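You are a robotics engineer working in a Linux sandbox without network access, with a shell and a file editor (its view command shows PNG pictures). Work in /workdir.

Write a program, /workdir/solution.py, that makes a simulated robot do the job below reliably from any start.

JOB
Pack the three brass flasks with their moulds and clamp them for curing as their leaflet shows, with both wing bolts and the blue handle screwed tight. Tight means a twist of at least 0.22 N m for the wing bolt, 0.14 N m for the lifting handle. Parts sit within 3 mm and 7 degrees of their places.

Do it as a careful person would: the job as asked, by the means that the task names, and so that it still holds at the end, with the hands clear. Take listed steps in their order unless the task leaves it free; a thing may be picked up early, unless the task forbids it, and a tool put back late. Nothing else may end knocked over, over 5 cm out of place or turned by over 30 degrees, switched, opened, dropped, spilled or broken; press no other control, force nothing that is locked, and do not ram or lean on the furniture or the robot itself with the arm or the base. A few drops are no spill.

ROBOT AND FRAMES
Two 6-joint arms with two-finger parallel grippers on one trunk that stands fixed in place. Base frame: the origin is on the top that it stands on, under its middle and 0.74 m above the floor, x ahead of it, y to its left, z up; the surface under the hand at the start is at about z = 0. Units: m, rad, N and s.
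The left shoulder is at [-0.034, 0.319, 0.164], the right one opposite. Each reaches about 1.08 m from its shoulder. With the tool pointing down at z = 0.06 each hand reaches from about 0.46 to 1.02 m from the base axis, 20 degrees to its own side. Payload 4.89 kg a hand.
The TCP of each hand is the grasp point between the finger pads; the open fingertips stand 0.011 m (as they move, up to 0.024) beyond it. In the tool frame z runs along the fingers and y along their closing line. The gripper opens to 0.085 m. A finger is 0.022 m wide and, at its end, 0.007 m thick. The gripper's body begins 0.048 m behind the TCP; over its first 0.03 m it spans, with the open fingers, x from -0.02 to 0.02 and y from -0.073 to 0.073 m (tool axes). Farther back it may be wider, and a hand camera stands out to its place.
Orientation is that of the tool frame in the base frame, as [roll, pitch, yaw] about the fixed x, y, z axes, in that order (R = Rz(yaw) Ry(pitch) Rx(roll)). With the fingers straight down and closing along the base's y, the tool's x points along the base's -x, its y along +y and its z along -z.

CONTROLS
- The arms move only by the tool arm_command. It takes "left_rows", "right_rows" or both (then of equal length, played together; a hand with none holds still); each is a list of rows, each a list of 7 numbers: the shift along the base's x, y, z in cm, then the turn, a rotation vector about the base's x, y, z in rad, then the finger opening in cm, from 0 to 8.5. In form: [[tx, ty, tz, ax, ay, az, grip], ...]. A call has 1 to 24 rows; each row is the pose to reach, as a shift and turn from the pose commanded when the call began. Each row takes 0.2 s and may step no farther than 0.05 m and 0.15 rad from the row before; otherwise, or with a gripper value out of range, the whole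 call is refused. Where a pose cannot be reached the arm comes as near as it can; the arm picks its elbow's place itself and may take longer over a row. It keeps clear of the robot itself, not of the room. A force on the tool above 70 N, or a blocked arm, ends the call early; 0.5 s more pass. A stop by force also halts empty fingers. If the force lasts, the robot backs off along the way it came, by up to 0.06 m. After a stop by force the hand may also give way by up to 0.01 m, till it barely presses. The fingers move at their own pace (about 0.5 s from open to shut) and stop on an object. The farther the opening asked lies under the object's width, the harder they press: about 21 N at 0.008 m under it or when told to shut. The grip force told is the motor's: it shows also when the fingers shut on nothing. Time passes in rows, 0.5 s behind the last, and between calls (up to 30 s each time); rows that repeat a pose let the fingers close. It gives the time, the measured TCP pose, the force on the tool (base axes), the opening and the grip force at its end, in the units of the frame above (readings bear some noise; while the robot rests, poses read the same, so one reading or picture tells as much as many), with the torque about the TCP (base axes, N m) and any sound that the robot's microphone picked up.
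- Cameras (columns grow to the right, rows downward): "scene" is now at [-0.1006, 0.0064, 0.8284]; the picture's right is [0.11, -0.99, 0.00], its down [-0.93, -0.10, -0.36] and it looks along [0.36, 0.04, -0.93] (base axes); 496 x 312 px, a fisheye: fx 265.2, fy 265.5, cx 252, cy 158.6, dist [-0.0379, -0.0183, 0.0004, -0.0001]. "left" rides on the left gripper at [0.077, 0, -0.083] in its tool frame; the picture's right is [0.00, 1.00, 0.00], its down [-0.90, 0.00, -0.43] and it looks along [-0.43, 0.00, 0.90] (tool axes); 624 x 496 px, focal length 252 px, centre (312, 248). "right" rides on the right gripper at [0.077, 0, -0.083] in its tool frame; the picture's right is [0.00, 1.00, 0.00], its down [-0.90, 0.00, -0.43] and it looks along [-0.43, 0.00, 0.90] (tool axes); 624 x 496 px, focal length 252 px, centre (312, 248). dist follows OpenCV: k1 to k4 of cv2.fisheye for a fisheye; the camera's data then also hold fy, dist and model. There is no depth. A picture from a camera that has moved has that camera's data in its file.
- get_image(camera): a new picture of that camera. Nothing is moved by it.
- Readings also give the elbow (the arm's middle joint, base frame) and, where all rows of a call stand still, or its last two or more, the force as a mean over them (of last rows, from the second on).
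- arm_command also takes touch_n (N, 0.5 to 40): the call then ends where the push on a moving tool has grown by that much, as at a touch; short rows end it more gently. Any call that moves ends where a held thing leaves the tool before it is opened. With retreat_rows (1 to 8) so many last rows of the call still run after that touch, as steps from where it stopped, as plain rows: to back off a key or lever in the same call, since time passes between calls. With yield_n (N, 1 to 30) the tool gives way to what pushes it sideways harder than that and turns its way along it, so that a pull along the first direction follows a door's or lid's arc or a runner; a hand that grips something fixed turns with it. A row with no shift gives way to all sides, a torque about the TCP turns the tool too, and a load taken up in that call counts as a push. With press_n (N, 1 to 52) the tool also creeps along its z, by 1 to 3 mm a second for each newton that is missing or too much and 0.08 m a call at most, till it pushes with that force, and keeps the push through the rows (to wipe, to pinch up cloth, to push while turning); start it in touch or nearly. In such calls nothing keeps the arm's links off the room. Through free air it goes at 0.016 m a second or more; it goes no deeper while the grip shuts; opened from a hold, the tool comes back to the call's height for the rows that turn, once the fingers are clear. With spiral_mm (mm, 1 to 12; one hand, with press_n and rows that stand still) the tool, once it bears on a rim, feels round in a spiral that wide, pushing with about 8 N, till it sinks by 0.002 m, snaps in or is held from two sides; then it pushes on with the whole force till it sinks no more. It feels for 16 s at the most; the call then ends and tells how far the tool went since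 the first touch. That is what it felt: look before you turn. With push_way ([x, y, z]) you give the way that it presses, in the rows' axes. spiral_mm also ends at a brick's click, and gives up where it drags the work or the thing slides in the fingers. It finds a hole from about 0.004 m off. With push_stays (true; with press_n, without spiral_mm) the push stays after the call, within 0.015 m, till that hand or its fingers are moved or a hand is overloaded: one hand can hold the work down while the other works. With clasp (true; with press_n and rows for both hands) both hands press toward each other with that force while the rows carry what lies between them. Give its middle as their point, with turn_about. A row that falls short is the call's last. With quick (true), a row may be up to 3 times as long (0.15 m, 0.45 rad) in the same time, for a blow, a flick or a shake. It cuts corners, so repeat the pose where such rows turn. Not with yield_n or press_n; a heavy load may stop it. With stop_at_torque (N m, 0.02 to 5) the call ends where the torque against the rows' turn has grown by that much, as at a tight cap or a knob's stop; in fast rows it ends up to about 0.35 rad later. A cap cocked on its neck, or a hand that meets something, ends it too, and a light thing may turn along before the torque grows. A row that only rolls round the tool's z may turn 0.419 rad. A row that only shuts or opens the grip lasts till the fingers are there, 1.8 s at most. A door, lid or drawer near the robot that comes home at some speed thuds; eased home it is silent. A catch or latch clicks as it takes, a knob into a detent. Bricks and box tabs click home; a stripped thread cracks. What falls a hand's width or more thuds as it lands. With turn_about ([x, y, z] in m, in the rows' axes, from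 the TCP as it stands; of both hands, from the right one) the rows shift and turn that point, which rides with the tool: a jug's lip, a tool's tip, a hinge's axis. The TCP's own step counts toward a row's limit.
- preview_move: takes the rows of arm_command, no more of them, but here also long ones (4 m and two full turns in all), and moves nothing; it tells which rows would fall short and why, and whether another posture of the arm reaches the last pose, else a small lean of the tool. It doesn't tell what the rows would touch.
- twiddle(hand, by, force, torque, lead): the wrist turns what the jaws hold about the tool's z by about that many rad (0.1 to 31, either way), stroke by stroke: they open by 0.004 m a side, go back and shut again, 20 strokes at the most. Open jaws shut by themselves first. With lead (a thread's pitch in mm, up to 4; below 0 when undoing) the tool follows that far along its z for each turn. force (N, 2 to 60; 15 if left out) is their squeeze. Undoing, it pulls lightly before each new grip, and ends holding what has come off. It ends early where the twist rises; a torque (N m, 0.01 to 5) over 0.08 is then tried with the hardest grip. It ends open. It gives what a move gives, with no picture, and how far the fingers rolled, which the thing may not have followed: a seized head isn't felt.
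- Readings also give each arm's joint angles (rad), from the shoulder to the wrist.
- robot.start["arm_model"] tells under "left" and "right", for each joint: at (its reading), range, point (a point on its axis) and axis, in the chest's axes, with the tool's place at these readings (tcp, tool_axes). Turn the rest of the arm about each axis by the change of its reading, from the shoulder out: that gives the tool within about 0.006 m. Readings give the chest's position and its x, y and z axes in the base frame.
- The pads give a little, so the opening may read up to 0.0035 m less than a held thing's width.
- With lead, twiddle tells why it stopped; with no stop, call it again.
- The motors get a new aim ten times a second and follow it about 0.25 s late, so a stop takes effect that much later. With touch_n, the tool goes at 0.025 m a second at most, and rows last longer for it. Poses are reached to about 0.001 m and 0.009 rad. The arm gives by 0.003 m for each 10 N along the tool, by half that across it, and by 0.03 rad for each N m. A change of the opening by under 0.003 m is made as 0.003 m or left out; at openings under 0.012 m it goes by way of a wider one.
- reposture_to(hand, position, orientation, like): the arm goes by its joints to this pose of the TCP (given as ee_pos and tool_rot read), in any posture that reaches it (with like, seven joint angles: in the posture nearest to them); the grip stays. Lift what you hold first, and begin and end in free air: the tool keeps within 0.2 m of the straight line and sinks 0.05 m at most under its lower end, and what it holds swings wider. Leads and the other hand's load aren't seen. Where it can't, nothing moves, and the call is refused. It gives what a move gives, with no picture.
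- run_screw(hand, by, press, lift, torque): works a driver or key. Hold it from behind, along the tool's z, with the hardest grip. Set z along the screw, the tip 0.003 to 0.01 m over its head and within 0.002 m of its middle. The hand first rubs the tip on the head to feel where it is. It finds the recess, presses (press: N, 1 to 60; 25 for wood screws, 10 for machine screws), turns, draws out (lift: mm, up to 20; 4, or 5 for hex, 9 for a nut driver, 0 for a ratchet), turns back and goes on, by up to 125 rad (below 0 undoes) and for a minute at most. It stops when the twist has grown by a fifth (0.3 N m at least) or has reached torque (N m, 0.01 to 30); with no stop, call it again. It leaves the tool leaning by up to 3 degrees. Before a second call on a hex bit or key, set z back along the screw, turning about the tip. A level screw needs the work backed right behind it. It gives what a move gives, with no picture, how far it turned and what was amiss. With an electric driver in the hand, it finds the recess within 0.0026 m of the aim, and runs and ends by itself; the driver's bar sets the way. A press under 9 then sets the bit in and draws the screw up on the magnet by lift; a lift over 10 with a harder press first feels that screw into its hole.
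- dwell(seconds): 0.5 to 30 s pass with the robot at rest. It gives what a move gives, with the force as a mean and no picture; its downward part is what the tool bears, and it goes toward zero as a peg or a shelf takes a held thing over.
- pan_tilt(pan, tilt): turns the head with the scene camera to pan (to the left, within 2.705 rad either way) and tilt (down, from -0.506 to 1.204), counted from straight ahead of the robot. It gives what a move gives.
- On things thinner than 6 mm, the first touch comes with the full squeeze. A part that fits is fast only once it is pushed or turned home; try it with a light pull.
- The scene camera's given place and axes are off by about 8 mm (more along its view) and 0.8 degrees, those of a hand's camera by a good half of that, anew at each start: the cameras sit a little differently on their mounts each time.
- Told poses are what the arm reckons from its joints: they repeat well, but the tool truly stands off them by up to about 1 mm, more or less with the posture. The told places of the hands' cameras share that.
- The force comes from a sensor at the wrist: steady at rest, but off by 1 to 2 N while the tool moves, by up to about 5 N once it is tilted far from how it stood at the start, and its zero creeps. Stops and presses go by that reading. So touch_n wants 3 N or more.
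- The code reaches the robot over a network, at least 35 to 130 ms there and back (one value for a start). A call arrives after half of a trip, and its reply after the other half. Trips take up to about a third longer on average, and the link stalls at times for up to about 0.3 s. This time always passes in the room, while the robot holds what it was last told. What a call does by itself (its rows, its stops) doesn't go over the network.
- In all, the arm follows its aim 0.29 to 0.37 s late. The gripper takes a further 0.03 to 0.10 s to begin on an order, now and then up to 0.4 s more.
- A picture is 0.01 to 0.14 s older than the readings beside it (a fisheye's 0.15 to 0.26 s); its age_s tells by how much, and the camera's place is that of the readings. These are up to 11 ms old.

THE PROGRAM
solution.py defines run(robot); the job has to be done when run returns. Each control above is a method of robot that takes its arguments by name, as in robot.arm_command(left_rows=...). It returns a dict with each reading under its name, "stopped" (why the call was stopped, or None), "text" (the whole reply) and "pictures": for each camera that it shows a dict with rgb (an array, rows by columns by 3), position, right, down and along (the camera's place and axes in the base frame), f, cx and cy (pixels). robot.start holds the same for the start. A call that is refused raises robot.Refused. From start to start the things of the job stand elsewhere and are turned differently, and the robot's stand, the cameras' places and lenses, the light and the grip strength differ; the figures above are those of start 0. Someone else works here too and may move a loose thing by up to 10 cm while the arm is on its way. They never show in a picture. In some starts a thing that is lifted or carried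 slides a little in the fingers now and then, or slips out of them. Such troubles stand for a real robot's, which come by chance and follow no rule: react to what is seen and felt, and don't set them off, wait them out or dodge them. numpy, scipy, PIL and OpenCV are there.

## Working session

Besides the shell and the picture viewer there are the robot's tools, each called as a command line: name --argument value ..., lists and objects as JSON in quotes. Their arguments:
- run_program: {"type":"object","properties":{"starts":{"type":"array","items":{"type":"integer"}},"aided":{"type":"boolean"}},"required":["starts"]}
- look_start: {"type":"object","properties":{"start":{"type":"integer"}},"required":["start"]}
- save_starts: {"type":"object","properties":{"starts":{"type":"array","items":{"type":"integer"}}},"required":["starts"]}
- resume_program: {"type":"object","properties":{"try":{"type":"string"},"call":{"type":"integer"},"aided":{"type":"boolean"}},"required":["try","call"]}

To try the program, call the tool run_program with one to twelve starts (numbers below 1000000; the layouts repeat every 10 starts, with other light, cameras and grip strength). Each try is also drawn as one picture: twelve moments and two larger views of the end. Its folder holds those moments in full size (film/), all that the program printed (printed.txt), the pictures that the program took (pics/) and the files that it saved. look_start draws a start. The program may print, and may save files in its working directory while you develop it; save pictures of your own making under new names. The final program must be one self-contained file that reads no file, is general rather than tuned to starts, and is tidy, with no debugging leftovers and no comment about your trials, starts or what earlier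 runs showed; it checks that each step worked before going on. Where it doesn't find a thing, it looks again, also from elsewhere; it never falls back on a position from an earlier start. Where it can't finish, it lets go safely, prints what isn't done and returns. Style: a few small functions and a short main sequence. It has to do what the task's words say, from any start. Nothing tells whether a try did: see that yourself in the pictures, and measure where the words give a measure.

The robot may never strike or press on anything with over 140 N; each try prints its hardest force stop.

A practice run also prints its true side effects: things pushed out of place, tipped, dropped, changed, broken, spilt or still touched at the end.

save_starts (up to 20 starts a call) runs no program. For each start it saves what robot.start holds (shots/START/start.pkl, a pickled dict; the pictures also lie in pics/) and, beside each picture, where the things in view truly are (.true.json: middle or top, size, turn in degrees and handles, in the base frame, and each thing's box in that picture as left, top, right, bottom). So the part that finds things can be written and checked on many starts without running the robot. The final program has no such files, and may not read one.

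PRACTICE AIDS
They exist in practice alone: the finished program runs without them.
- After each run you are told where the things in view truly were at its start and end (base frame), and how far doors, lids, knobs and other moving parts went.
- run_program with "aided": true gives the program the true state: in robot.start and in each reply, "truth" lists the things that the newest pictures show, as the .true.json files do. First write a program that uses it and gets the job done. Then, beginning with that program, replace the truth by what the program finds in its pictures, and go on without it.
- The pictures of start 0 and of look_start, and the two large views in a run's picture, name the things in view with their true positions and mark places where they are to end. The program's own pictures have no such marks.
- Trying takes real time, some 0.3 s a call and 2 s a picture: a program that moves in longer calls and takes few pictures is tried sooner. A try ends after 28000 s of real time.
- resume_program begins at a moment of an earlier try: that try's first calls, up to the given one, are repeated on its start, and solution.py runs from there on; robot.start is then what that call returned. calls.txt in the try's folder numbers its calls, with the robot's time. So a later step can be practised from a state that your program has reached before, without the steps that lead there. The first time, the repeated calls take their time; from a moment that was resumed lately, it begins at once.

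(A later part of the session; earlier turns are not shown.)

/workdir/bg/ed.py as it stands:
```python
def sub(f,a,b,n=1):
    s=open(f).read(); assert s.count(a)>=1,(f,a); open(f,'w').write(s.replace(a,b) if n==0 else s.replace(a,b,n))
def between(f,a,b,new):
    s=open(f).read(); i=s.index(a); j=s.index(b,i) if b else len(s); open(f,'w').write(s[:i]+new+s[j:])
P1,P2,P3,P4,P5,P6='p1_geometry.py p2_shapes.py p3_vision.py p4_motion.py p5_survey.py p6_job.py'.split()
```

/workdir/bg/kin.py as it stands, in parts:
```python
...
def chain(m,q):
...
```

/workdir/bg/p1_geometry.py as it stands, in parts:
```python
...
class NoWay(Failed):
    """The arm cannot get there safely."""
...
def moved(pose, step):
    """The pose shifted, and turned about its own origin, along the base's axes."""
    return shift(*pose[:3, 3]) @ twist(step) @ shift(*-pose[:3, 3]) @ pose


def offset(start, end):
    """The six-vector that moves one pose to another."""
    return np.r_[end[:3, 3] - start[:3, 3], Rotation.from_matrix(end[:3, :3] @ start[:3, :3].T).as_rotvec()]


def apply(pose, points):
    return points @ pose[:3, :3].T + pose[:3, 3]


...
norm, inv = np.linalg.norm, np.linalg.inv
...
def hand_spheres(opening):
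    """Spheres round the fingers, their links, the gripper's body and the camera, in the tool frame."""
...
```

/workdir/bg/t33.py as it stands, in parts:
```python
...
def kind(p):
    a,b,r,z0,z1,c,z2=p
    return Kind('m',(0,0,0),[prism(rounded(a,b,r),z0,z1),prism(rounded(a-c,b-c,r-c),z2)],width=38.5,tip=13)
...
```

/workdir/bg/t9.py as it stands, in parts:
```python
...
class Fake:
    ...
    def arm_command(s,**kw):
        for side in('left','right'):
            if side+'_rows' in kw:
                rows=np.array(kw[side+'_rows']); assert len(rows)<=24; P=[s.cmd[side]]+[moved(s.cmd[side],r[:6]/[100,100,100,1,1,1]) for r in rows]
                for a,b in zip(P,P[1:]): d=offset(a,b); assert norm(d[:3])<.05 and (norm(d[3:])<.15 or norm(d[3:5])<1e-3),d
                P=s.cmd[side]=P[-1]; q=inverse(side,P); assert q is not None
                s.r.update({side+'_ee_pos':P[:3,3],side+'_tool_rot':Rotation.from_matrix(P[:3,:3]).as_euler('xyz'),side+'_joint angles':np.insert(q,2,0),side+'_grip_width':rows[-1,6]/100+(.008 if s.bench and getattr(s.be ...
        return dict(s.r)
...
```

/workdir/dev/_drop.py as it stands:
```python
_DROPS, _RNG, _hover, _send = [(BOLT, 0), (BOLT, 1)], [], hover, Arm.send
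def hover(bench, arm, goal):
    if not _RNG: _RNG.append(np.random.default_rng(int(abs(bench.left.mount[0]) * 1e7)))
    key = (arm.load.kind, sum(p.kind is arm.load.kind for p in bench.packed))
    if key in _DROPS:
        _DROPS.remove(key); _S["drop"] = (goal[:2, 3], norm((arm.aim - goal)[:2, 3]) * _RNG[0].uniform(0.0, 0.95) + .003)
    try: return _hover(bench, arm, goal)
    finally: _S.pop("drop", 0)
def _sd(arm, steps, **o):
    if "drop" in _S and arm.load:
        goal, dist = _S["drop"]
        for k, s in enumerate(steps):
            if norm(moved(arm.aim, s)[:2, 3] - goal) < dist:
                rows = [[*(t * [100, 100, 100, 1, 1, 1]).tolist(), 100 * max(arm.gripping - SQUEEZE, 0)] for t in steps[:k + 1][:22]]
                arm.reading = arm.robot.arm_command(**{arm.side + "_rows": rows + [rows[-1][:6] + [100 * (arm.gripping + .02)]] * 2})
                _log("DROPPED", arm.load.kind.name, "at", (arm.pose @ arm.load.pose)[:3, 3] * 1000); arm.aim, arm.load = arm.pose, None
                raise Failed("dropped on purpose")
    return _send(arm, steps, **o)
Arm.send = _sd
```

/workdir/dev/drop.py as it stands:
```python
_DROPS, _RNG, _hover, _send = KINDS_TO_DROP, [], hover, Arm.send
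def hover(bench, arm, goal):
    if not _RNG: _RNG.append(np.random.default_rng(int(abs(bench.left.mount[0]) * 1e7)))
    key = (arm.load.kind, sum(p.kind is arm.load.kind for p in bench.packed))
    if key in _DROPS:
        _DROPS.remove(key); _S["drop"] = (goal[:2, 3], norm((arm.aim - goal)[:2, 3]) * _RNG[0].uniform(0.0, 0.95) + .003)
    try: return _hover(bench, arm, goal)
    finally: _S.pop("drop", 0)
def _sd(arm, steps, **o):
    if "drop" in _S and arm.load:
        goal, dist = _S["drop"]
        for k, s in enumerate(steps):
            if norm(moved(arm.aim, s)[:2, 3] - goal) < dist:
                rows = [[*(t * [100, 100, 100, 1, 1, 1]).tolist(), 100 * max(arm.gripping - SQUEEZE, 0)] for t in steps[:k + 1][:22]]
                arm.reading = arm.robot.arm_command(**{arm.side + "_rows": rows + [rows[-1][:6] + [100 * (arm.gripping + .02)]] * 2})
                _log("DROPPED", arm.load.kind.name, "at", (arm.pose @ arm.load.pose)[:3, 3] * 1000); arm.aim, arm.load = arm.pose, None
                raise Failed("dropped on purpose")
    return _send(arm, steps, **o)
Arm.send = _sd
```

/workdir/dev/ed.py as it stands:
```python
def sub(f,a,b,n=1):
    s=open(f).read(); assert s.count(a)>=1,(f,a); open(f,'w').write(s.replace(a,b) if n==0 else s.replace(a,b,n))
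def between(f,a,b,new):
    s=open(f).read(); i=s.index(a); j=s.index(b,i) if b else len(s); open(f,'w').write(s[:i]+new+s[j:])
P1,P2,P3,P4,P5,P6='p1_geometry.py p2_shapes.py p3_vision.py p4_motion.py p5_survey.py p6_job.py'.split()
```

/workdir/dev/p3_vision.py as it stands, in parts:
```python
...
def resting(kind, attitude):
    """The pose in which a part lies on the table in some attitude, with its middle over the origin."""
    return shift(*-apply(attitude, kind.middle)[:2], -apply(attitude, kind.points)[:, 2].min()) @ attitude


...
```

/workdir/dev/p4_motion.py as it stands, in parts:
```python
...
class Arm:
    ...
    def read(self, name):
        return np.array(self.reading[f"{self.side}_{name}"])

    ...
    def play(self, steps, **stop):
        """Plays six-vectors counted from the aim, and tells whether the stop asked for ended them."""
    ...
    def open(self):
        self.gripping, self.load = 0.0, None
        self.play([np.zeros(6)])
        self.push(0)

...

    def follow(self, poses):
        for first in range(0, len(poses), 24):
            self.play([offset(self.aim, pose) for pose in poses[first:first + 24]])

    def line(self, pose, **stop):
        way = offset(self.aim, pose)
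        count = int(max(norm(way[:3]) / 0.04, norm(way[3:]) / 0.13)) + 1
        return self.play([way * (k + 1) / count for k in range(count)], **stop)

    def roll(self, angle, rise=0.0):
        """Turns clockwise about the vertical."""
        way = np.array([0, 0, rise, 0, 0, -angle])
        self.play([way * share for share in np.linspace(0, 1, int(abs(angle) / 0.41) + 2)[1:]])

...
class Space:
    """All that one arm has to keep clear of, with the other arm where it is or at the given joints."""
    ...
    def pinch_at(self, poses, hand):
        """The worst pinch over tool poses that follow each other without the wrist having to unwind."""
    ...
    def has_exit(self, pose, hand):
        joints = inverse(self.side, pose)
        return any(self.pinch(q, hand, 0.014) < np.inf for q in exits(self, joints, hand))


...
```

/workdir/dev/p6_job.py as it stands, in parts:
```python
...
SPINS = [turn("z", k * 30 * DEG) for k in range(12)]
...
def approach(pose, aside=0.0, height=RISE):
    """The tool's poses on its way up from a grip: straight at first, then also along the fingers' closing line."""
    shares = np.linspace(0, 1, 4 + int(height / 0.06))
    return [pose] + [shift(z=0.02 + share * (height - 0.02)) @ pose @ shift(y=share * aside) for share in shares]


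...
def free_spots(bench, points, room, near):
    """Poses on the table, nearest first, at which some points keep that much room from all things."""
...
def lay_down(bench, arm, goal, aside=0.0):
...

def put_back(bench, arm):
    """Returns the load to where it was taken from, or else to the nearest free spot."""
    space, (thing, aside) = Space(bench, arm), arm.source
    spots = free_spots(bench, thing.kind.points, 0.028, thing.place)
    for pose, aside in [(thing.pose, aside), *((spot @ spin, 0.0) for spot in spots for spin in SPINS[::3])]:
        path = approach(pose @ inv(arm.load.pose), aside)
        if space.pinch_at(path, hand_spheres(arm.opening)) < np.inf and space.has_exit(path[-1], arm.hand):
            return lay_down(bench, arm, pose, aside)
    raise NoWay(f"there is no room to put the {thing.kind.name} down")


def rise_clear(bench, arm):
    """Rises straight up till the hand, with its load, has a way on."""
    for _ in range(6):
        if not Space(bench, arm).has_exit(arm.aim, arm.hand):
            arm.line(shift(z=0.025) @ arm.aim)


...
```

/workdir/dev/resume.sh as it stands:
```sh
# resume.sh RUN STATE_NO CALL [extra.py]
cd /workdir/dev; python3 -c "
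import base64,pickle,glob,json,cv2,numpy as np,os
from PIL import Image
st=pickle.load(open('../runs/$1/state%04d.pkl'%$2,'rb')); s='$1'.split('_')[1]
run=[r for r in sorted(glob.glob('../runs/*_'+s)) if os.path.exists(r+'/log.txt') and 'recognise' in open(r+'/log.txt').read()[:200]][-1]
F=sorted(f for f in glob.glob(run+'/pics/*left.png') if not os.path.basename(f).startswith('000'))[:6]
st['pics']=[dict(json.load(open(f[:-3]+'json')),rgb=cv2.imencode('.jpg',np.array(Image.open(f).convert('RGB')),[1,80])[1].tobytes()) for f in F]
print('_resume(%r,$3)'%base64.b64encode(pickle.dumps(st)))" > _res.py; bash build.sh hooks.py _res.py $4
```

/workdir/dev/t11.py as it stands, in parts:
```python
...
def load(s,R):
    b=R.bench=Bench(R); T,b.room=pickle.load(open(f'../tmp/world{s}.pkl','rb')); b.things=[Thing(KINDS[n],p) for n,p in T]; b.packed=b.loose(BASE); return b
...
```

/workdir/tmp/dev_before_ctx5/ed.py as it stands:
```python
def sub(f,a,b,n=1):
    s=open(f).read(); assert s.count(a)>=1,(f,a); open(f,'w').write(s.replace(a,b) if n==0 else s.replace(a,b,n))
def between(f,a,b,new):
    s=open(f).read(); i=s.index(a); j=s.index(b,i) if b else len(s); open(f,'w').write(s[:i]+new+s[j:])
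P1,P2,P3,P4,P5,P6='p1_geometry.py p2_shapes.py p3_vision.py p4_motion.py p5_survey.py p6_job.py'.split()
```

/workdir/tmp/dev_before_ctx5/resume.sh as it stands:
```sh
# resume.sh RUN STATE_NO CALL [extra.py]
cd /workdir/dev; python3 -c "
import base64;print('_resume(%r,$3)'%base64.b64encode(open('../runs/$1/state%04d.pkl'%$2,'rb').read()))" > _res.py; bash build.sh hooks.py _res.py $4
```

```bash
cd /workdir/dev; export OMP_NUM_THREADS=1; (timeout 560 python3 t11.py 0 1 2 3 4 > ../tmp/a0 2>&1 & timeout 560 python3 t11.py 5 6 7 8 9 > ../tmp/a1 2>&1; wait); cut -c1-300 ../tmp/a0 ../tmp/a1; sed 's/KINDS_TO_DROP/[(BOLT, 0), (BOLT, 1)]/' drop.py > _drop.py; bash build.sh hooks.py _drop.py
```

```text
0 ok t 476 cpu 25 rv4 (0.3s) low yel upp-32x-12 lid+16x-12(12) low blu upp lid+8 low pin-8 upp lid pre-48 spr spr han+8(7) turn:l sv180,120,60 turn:l sv180,120,60 win side-90 win+24 side-90 turn:l turn:l turn:l
1 ok t 442 cpu 23 rv4 (0.3s) low yel-8 upp lid+8 low blu upp lid+8 low pin upp lid pre+24 spr spr han(3) turn:l sv180,120,60 turn:l sv180,120,60 win side-90 win+24 side-90 turn:l turn:l turn:l
2 ok t 439 cpu 23 rv4 (0.2s) low+8^ yel upp lid-32 low blu upp lid+16 low pin upp lid pre spr spr han+8(7) turn:l sv180,120,60 turn:l sv180,120,60 win+8 side-90 win+32 side-90 turn:l turn:l turn:l
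Looking again: the lid had to be slid out of a cramped place.
3 ok t 446 cpu 43 rv4 (0.3s) low yel-8 upp DRAWl[0.026 0.045 0.   ] yaw7 tilt15 lid+8 low blu upp lid low pin upp lid pre spr spr han+8(7) turn:l sv180,120,60 turn:l sv180,120,60 win side-90 win+24 side-105 turn:l turn:l turn:l
4 ok t 450 cpu 23 rv4 (0.3s) low yel upp+16 lid+16 low blu upp lid+8 low pin upp lid pre spr spr+8 han+8(6) turn:l sv180,120,60 turn:l sv180,120,60 win+8 side-90 win+24 side-105 turn:l turn:l turn:l
5 ok t 442 cpu 24 rv4 (0.3s) low yel upp lid+16 low blu upp lid low pin+32(4) upp lid pre-16 spr spr han turn:l sv180,120,60 turn:l sv180,120,60 win side-90 win+16 side-105 turn:l turn:l turn:l
Looking again: the upper half had to be slid out of a cramped place.
6 ok t 585 cpu 94 rv6 (0.3s) low yel upp-24 lidR low blu DRAWr[0.072 0.    0.   ] yaw-26 tilt30 upp-24 lidR-24 low pin upp lid+8 pre spr+8 spr hanR(3) turn:l sv120,60,180 turn:l sv120,60,180 winR side+105 winR+24 side-60 turn:l turn:r turn:l
Looking again: the lid had to be slid out of a cramped place.
7 ok t 457 cpu 42 rv4 (0.3s) low-24 yel upp+8 DRAWl[0.045 0.026 0.   ] yaw40 tilt15 lid+8 low blu upp lid low pin upp lid pre-8 spr spr han+8(6) turn:l sv180,120,60 turn:l sv180,120,60 win side-90 win+24 side-105 turn:l turn:l turn:l
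8 ok t 461 cpu 25 rv7 (0.2s) low+16 yel upp lid+24x-12s(5) low blu upp lid low pin upp lid+8 pre-32 spr spr han+8(7) turn:l sv180,120,60 turn:l sv180,120,60 win side-90 win+24 side-105 turn:l turn:l turn:l
9 ok t 450 cpu 23 rv4 (0.3s) low+32x12 yel upp lid-40x-12(4) low blu upp lid low pin upp lid pre spr spr han+8(6) turn:l sv180,120,60 turn:l sv180,120,60 win side-90 win+24 side-90 turn:l turn:l turn:l
2042 ../solution.py
```

run_program --starts '[77,76,80,81,85]'

```text
start 77: the program ran to its end; ended at 2079 s after 953 calls; force stops 0; side effects: none; picture: runs/052_start77/film.png
truly, at the start (base frame, m): flask clamp base middle [0.297, -0.155, 0.031], turned -77.0 degrees; lower flask half middle [0.118, -0.056, 0.015], turned -64.0 degrees; bridge mould middle [0.364, 0.131, 0.013], turned -87.0 degrees; upper flask half middle [0.175, -0.325, 0.009], turned -119.0 degrees; flask lid middle [0.209, -0.465, 0.006], turned -109.0 degrees; lower flask half middle [0.327, 0.001, 0.015], turned -113.0 degrees; bridge mould middle [0.433, 0.114, 0.013], turned -95.0 degrees; upper flask half middle [0.307, -0.313, 0.009], turned -84.0 degrees; flask lid middle [0.317, -0.428, 0.006], turned -108.0 degrees; lower flask half middle [0.415, -0.004, 0.015], turned -88.0 degrees; bridge mould middle [0.206, 0.126, 0.013], turned -73.0 degrees; upper flask half middle [0.475, -0.109, 0.009], turned -89.0 degrees; flask lid middle [0.465, -0.226, 0.006], turned -93.0 degrees; pressure plate middle [0.398, -0.194, 0.01], turned -95.0 degrees; clamp spring middle [0.48, -0.018, 0.013], turned -124.0 degrees; clamp spring middle [0.479, 0.035, 0.013], turned -86.0 degrees
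truly, at the end (base frame, m): flask clamp base middle [0.297, -0.155, 0.031], turned -77.0 degrees; lower flask half middle [0.297, -0.155, 0.026], turned -78.0 degrees; upper flask half middle [0.298, -0.155, 0.039], turned -78.0 degrees; flask lid middle [0.298, -0.155, 0.051], turned -78.0 degrees; lower flask half middle [0.298, -0.156, 0.069], turned -78.0 degrees; upper flask half middle [0.297, -0.155, 0.125], turned -76.0 degrees; flask lid middle [0.298, -0.155, 0.094], turned -78.0 degrees; lower flask half middle [0.298, -0.155, 0.112], turned -77.0 degrees; upper flask half middle [0.298, -0.156, 0.082], turned -78.0 degrees; flask lid middle [0.297, -0.155, 0.137], turned -76.0 degrees; pressure plate middle [0.297, -0.155, 0.151], turned -77.0 degrees; clamp spring middle [0.311, -0.213, 0.168], turned -148.0 degrees; clamp spring middle [0.284, -0.097, 0.168], turned -67.0 degrees; wing bolt middle [0.284, -0.096, 0.128], turned 143.0 degrees; wing bolt middle [0.31, -0.213, 0.128], turned -58.0 degrees; lifting handle middle [0.297, -0.155, 0.177], turned -69.0 degrees
Looking again: the lid had to be slid out of a cramped place.
Looking again: dropped on purpose.
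Looking again: the wing bolt had to be let slide down.
Looking again: the left hand does not hold its part.
Looking again: dropped on purpose.
Looking again: the wing bolt had to be let slide down.
Done.

start 76: the program ran to its end; ended at 1000 s after 439 calls; force stops 0; side effects: fk spring1 is still touched; picture: runs/052_start76/film.png
truly, at the start (base frame, m): flask clamp base middle [0.286, -0.361, 0.031], turned -80.0 degrees; lower flask half middle [0.18, -0.294, 0.015], turned -97.0 degrees; bridge mould middle [0.325, -0.092, 0.013], turned -106.0 degrees; upper flask half middle [0.192, -0.491, 0.009], turned -86.0 degrees; flask lid middle [0.18, -0.648, 0.006], turned -74.0 degrees; lower flask half middle [0.281, -0.205, 0.015], turned -104.0 degrees; bridge mould middle [0.442, -0.088, 0.013], turned -96.0 degrees; upper flask half middle [0.277, -0.511, 0.009], turned -84.0 degrees; flask lid middle [0.308, -0.626, 0.006], turned -101.0 degrees; lower flask half middle [0.384, -0.199, 0.015], turned -88.0 degrees; bridge mould middle [0.15, -0.17, 0.013], turned -109.0 degrees; upper flask half middle [0.473, -0.291, 0.009], turned -90.0 degrees; flask lid middle [0.488, -0.413, 0.006], turned -84.0 degrees; pressure plate middle [0.399, -0.361, 0.01], turned -87.0 degrees; clamp spring middle [0.476, -0.209, 0.013], turned -98.0 degrees; clamp spring middle [0.467, -0.163, 0.013], turned -82.0 degrees
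truly, at the end (base frame, m): flask clamp base middle [0.286, -0.361, 0.031], turned -80.0 degrees; lower flask half middle [0.287, -0.362, 0.026], turned -81.0 degrees; upper flask half middle [0.287, -0.361, 0.082], turned -80.0 degrees; lower flask half middle [0.286, -0.36, 0.069], turned -80.0 degrees; upper flask half middle [0.288, -0.362, 0.039], turned -81.0 degrees; flask lid middle [0.287, -0.362, 0.094], turned -80.0 degrees; lower flask half middle [0.287, -0.362, 0.112], turned -80.0 degrees; upper flask half middle [0.287, -0.362, 0.125], turned -80.0 degrees; flask lid middle [0.287, -0.362, 0.137], turned -79.0 degrees; pressure plate middle [0.286, -0.362, 0.151], turned -80.0 degrees; clamp spring middle [0.297, -0.421, 0.168], turned -90.0 degrees; clamp spring middle [0.276, -0.304, 0.223], turned 78.0 degrees; wing bolt middle [0.467, -0.508, 0.081], turned -22.0 degrees; wing bolt middle [0.428, -0.604, 0.081], turned -22.0 degrees; lifting handle middle [0.449, -0.556, 0.056], turned -112.0 degrees; flask clamp leaflet middle [0.635, -0.262, 0.133], turned -91.0 degrees
Looking again: the lower half is not where it should be.
Looking again: the left hand does not hold its part.
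Looking again: the upper half had to be slid out of a cramped place.
Looking again: the left hand does not hold its part.
Looking again: the spring has shifted in the fingers.
Looking again: there is no room to put the spring down.
Looking again: there is no room to put the spring down.
Looking again: there is no room to put the spring down.
Looking again: there is no room to put the spring down.
Looking again: there is no room to put the spring down.
Looking again: there is no room to put the spring down.
Looking again: there is no room to put the spring down.
Looking again: there is no room to put the spring down.
Looking again: there is no room to put the spring down.
Looking again: there is no room to put the spring down.
Looking again: there is no room to put the spring down.
Looking again: there is no room to put the spring down.
Stopped: too many mishaps in one step. Not in place: handle, spring, wing bolt, wing bolt. In place but not tight: nothing.

start 80: the program ran to its end; ended at 1766 s after 893 calls; force stops 0; side effects: none; picture: runs/052_start80/film.png
truly, at the start (base frame, m): flask clamp base middle [0.289, -0.143, 0.031], turned -95.0 degrees; lower flask half middle [0.129, -0.122, 0.015], turned -56.0 degrees; bridge mould middle [0.326, 0.129, 0.013], turned -81.0 degrees; upper flask half middle [0.178, -0.299, 0.009], turned -56.0 degrees; flask lid middle [0.228, -0.459, 0.006], turned -81.0 degrees; lower flask half middle [0.349, 0.005, 0.015], turned -83.0 degrees; bridge mould middle [0.407, 0.123, 0.013], turned -104.0 degrees; upper flask half middle [0.281, -0.317, 0.009], turned -99.0 degrees; flask lid middle [0.355, -0.468, 0.006], turned -68.0 degrees; lower flask half middle [0.419, -0.003, 0.015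], turned -90.0 degrees; bridge mould middle [0.163, 0.111, 0.013], turned -114.0 degrees; upper flask half middle [0.495, -0.095, 0.009], turned -83.0 degrees; flask lid middle [0.457, -0.214, 0.006], turned -79.0 degrees; pressure plate middle [0.376, -0.156, 0.01], turned -96.0 degrees; clamp spring middle [0.478, 0.027, 0.013], turned -68.0 degrees; clamp spring middle [0.479, 0.126, 0.013], turned -75.0 degrees
truly, at the end (base frame, m): flask clamp base middle [0.289, -0.143, 0.031], turned -95.0 degrees; lower flask half middle [0.29, -0.144, 0.069], turned -96.0 degrees; upper flask half middle [0.29, -0.143, 0.039], turned -95.0 degrees; flask lid middle [0.29, -0.143, 0.051], turned -95.0 degrees; lower flask half middle [0.289, -0.143, 0.112], turned -95.0 degrees; upper flask half middle [0.289, -0.143, 0.125], turned -95.0 degrees; lower flask half middle [0.29, -0.143, 0.026], turned -95.0 degrees; upper flask half middle [0.291, -0.144, 0.082], turned -96.0 degrees; flask lid middle [0.288, -0.143, 0.137], turned -94.0 degrees; pressure plate middle [0.289, -0.143, 0.151], turned -95.0 degrees; clamp spring middle [0.294, -0.083, 0.168], turned -73.0 degrees; clamp spring middle [0.284, -0.202, 0.168], turned -73.0 degrees; wing bolt middle [0.294, -0.083, 0.128], turned 119.0 degrees; wing bolt middle [0.284, -0.202, 0.128], turned -83.0 degrees; lifting handle middle [0.289, -0.143, 0.177], turned -114.0 degrees
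Looking again: the left hand does not hold its part.
Looking again: dropped on purpose.
Looking again: the wing bolt had to be let slide down.
Looking again: dropped on purpose.
Looking again: the wing bolt had to be let slide down.
Done.

start 81: the program ran to its end; ended at 1168 s after 571 calls; force stops 0; side effects: none; picture: runs/052_start81/film.png
truly, at the start (base frame, m): flask clamp base middle [0.268, -0.152, 0.031], turned -92.0 degrees; lower flask half middle [0.18, -0.043, 0.015], turned -93.0 degrees; bridge mould middle [0.329, 0.103, 0.013], turned -98.0 degrees; upper flask half middle [0.142, -0.266, 0.009], turned -108.0 degrees; flask lid middle [0.242, -0.438, 0.006], turned -111.0 degrees; lower flask half middle [0.266, -0.003, 0.015], turned -78.0 degrees; bridge mould middle [0.403, 0.129, 0.013], turned -107.0 degrees; upper flask half middle [0.347, -0.329, 0.009], turned -98.0 degrees; flask lid middle [0.367, -0.461, 0.006], turned -75.0 degrees; lower flask half middle [0.394, 0.005, 0.015], turned -86.0 degrees; bridge mould middle [0.164, 0.087, 0.013], turned -69.0 degrees; upper flask half middle [0.462, -0.081, 0.009], turned -89.0 degrees; flask lid middle [0.465, -0.217, 0.006], turned -77.0 degrees; pressure plate middle [0.364, -0.148, 0.01], turned -97.0 degrees; clamp spring middle [0.473, 0.013, 0.013], turned -81.0 degrees; clamp spring middle [0.494, 0.081, 0.013], turned -112.0 degrees
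truly, at the end (base frame, m): flask clamp base middle [0.268, -0.152, 0.031], turned -92.0 degrees; lower flask half middle [0.268, -0.152, 0.112], turned -91.0 degrees; upper flask half middle [0.267, -0.152, 0.039], turned -92.0 degrees; flask lid middle [0.268, -0.152, 0.051], turned -92.0 degrees; lower flask half middle [0.268, -0.152, 0.026], turned -92.0 degrees; upper flask half middle [0.269, -0.153, 0.082], turned -92.0 degrees; flask lid middle [0.269, -0.153, 0.094], turned -92.0 degrees; lower flask half middle [0.269, -0.152, 0.069], turned -92.0 degrees; upper flask half middle [0.268, -0.152, 0.125], turned -91.0 degrees; flask lid middle [0.268, -0.152, 0.137], turned -90.0 degrees; pressure plate middle [0.268, -0.152, 0.151], turned -91.0 degrees; clamp spring middle [0.267, -0.211, 0.168], turned -78.0 degrees; clamp spring middle [0.269, -0.092, 0.168], turned -112.0 degrees; wing bolt middle [0.27, -0.092, 0.135], turned -2.0 degrees; wing bolt middle [0.302, -0.345, 0.008], turned 83.0 degrees; lifting handle middle [0.268, -0.152, 0.177], turned -91.0 degrees
Looking again: the left hand does not hold its part.
Looking again: dropped on purpose.
Looking again: the wing bolt had to be let slide down.
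Looking again: dropped on purpose.
Stopped: row 1 steps farther than a row can; nothing moved. Not in place: wing bolt. In place but not tight: wing bolt.

start 85: the program ran to its end; ended at 2131 s after 970 calls; force stops 0; side effects: none; picture: runs/052_start85/film.png
truly, at the start (base frame, m): flask clamp base middle [0.265, -0.161, 0.031], turned -86.0 degrees; lower flask half middle [0.207, -0.016, 0.015], turned -77.0 degrees; bridge mould middle [0.313, 0.092, 0.013], turned -88.0 degrees; upper flask half middle [0.23, -0.306, 0.009], turned -92.0 degrees; flask lid middle [0.136, -0.303, 0.006], turned -98.0 degrees; lower flask half middle [0.32, -0.007, 0.015], turned -90.0 degrees; bridge mould middle [0.388, 0.135, 0.013], turned -91.0 degrees; upper flask half middle [0.319, -0.31, 0.009], turned -104.0 degrees; flask lid middle [0.295, -0.427, 0.006], turned -57.0 degrees; lower flask half middle [0.393, 0.005, 0.015], turned -99.0 degrees; bridge mould middle [0.127, -0.008, 0.013], turned -118.0 degrees; upper flask half middle [0.466, -0.072, 0.009], turned -86.0 degrees; flask lid middle [0.457, -0.212, 0.006], turned -98.0 degrees; pressure plate middle [0.361, -0.15, 0.01], turned -74.0 degrees; clamp spring middle [0.472, 0.028, 0.013], turned -88.0 degrees; clamp spring middle [0.467, 0.128, 0.013], turned -101.0 degrees
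truly, at the end (base frame, m): flask clamp base middle [0.265, -0.16, 0.031], turned -87.0 degrees; lower flask half middle [0.265, -0.161, 0.069], turned -87.0 degrees; upper flask half middle [0.265, -0.161, 0.082], turned -87.0 degrees; flask lid middle [0.265, -0.161, 0.051], turned -87.0 degrees; lower flask half middle [0.265, -0.161, 0.112], turned -86.0 degrees; upper flask half middle [0.266, -0.162, 0.039], turned -87.0 degrees; flask lid middle [0.265, -0.161, 0.094], turned -86.0 degrees; lower flask half middle [0.266, -0.161, 0.026], turned -87.0 degrees; upper flask half middle [0.265, -0.161, 0.125], turned -86.0 degrees; flask lid middle [0.265, -0.161, 0.137], turned -85.0 degrees; pressure plate middle [0.264, -0.16, 0.151], turned -87.0 degrees; clamp spring middle [0.268, -0.22, 0.168], turned -79.0 degrees; clamp spring middle [0.26, -0.101, 0.168], turned -95.0 degrees; wing bolt middle [0.261, -0.101, 0.128], turned -70.0 degrees; wing bolt middle [0.268, -0.22, 0.128], turned -58.0 degrees; lifting handle middle [0.264, -0.16, 0.177], turned -45.0 degrees
Looking again: dropped on purpose.
Looking again: the left hand does not hold its part.
Looking again: dropped on purpose.
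Looking again: the arm fell short.
Looking again: the arm fell short.
Looking again: the fallen wing bolt had to be laid down anew.
Looking again: the wing bolt had to be let slide down.
Done.
```

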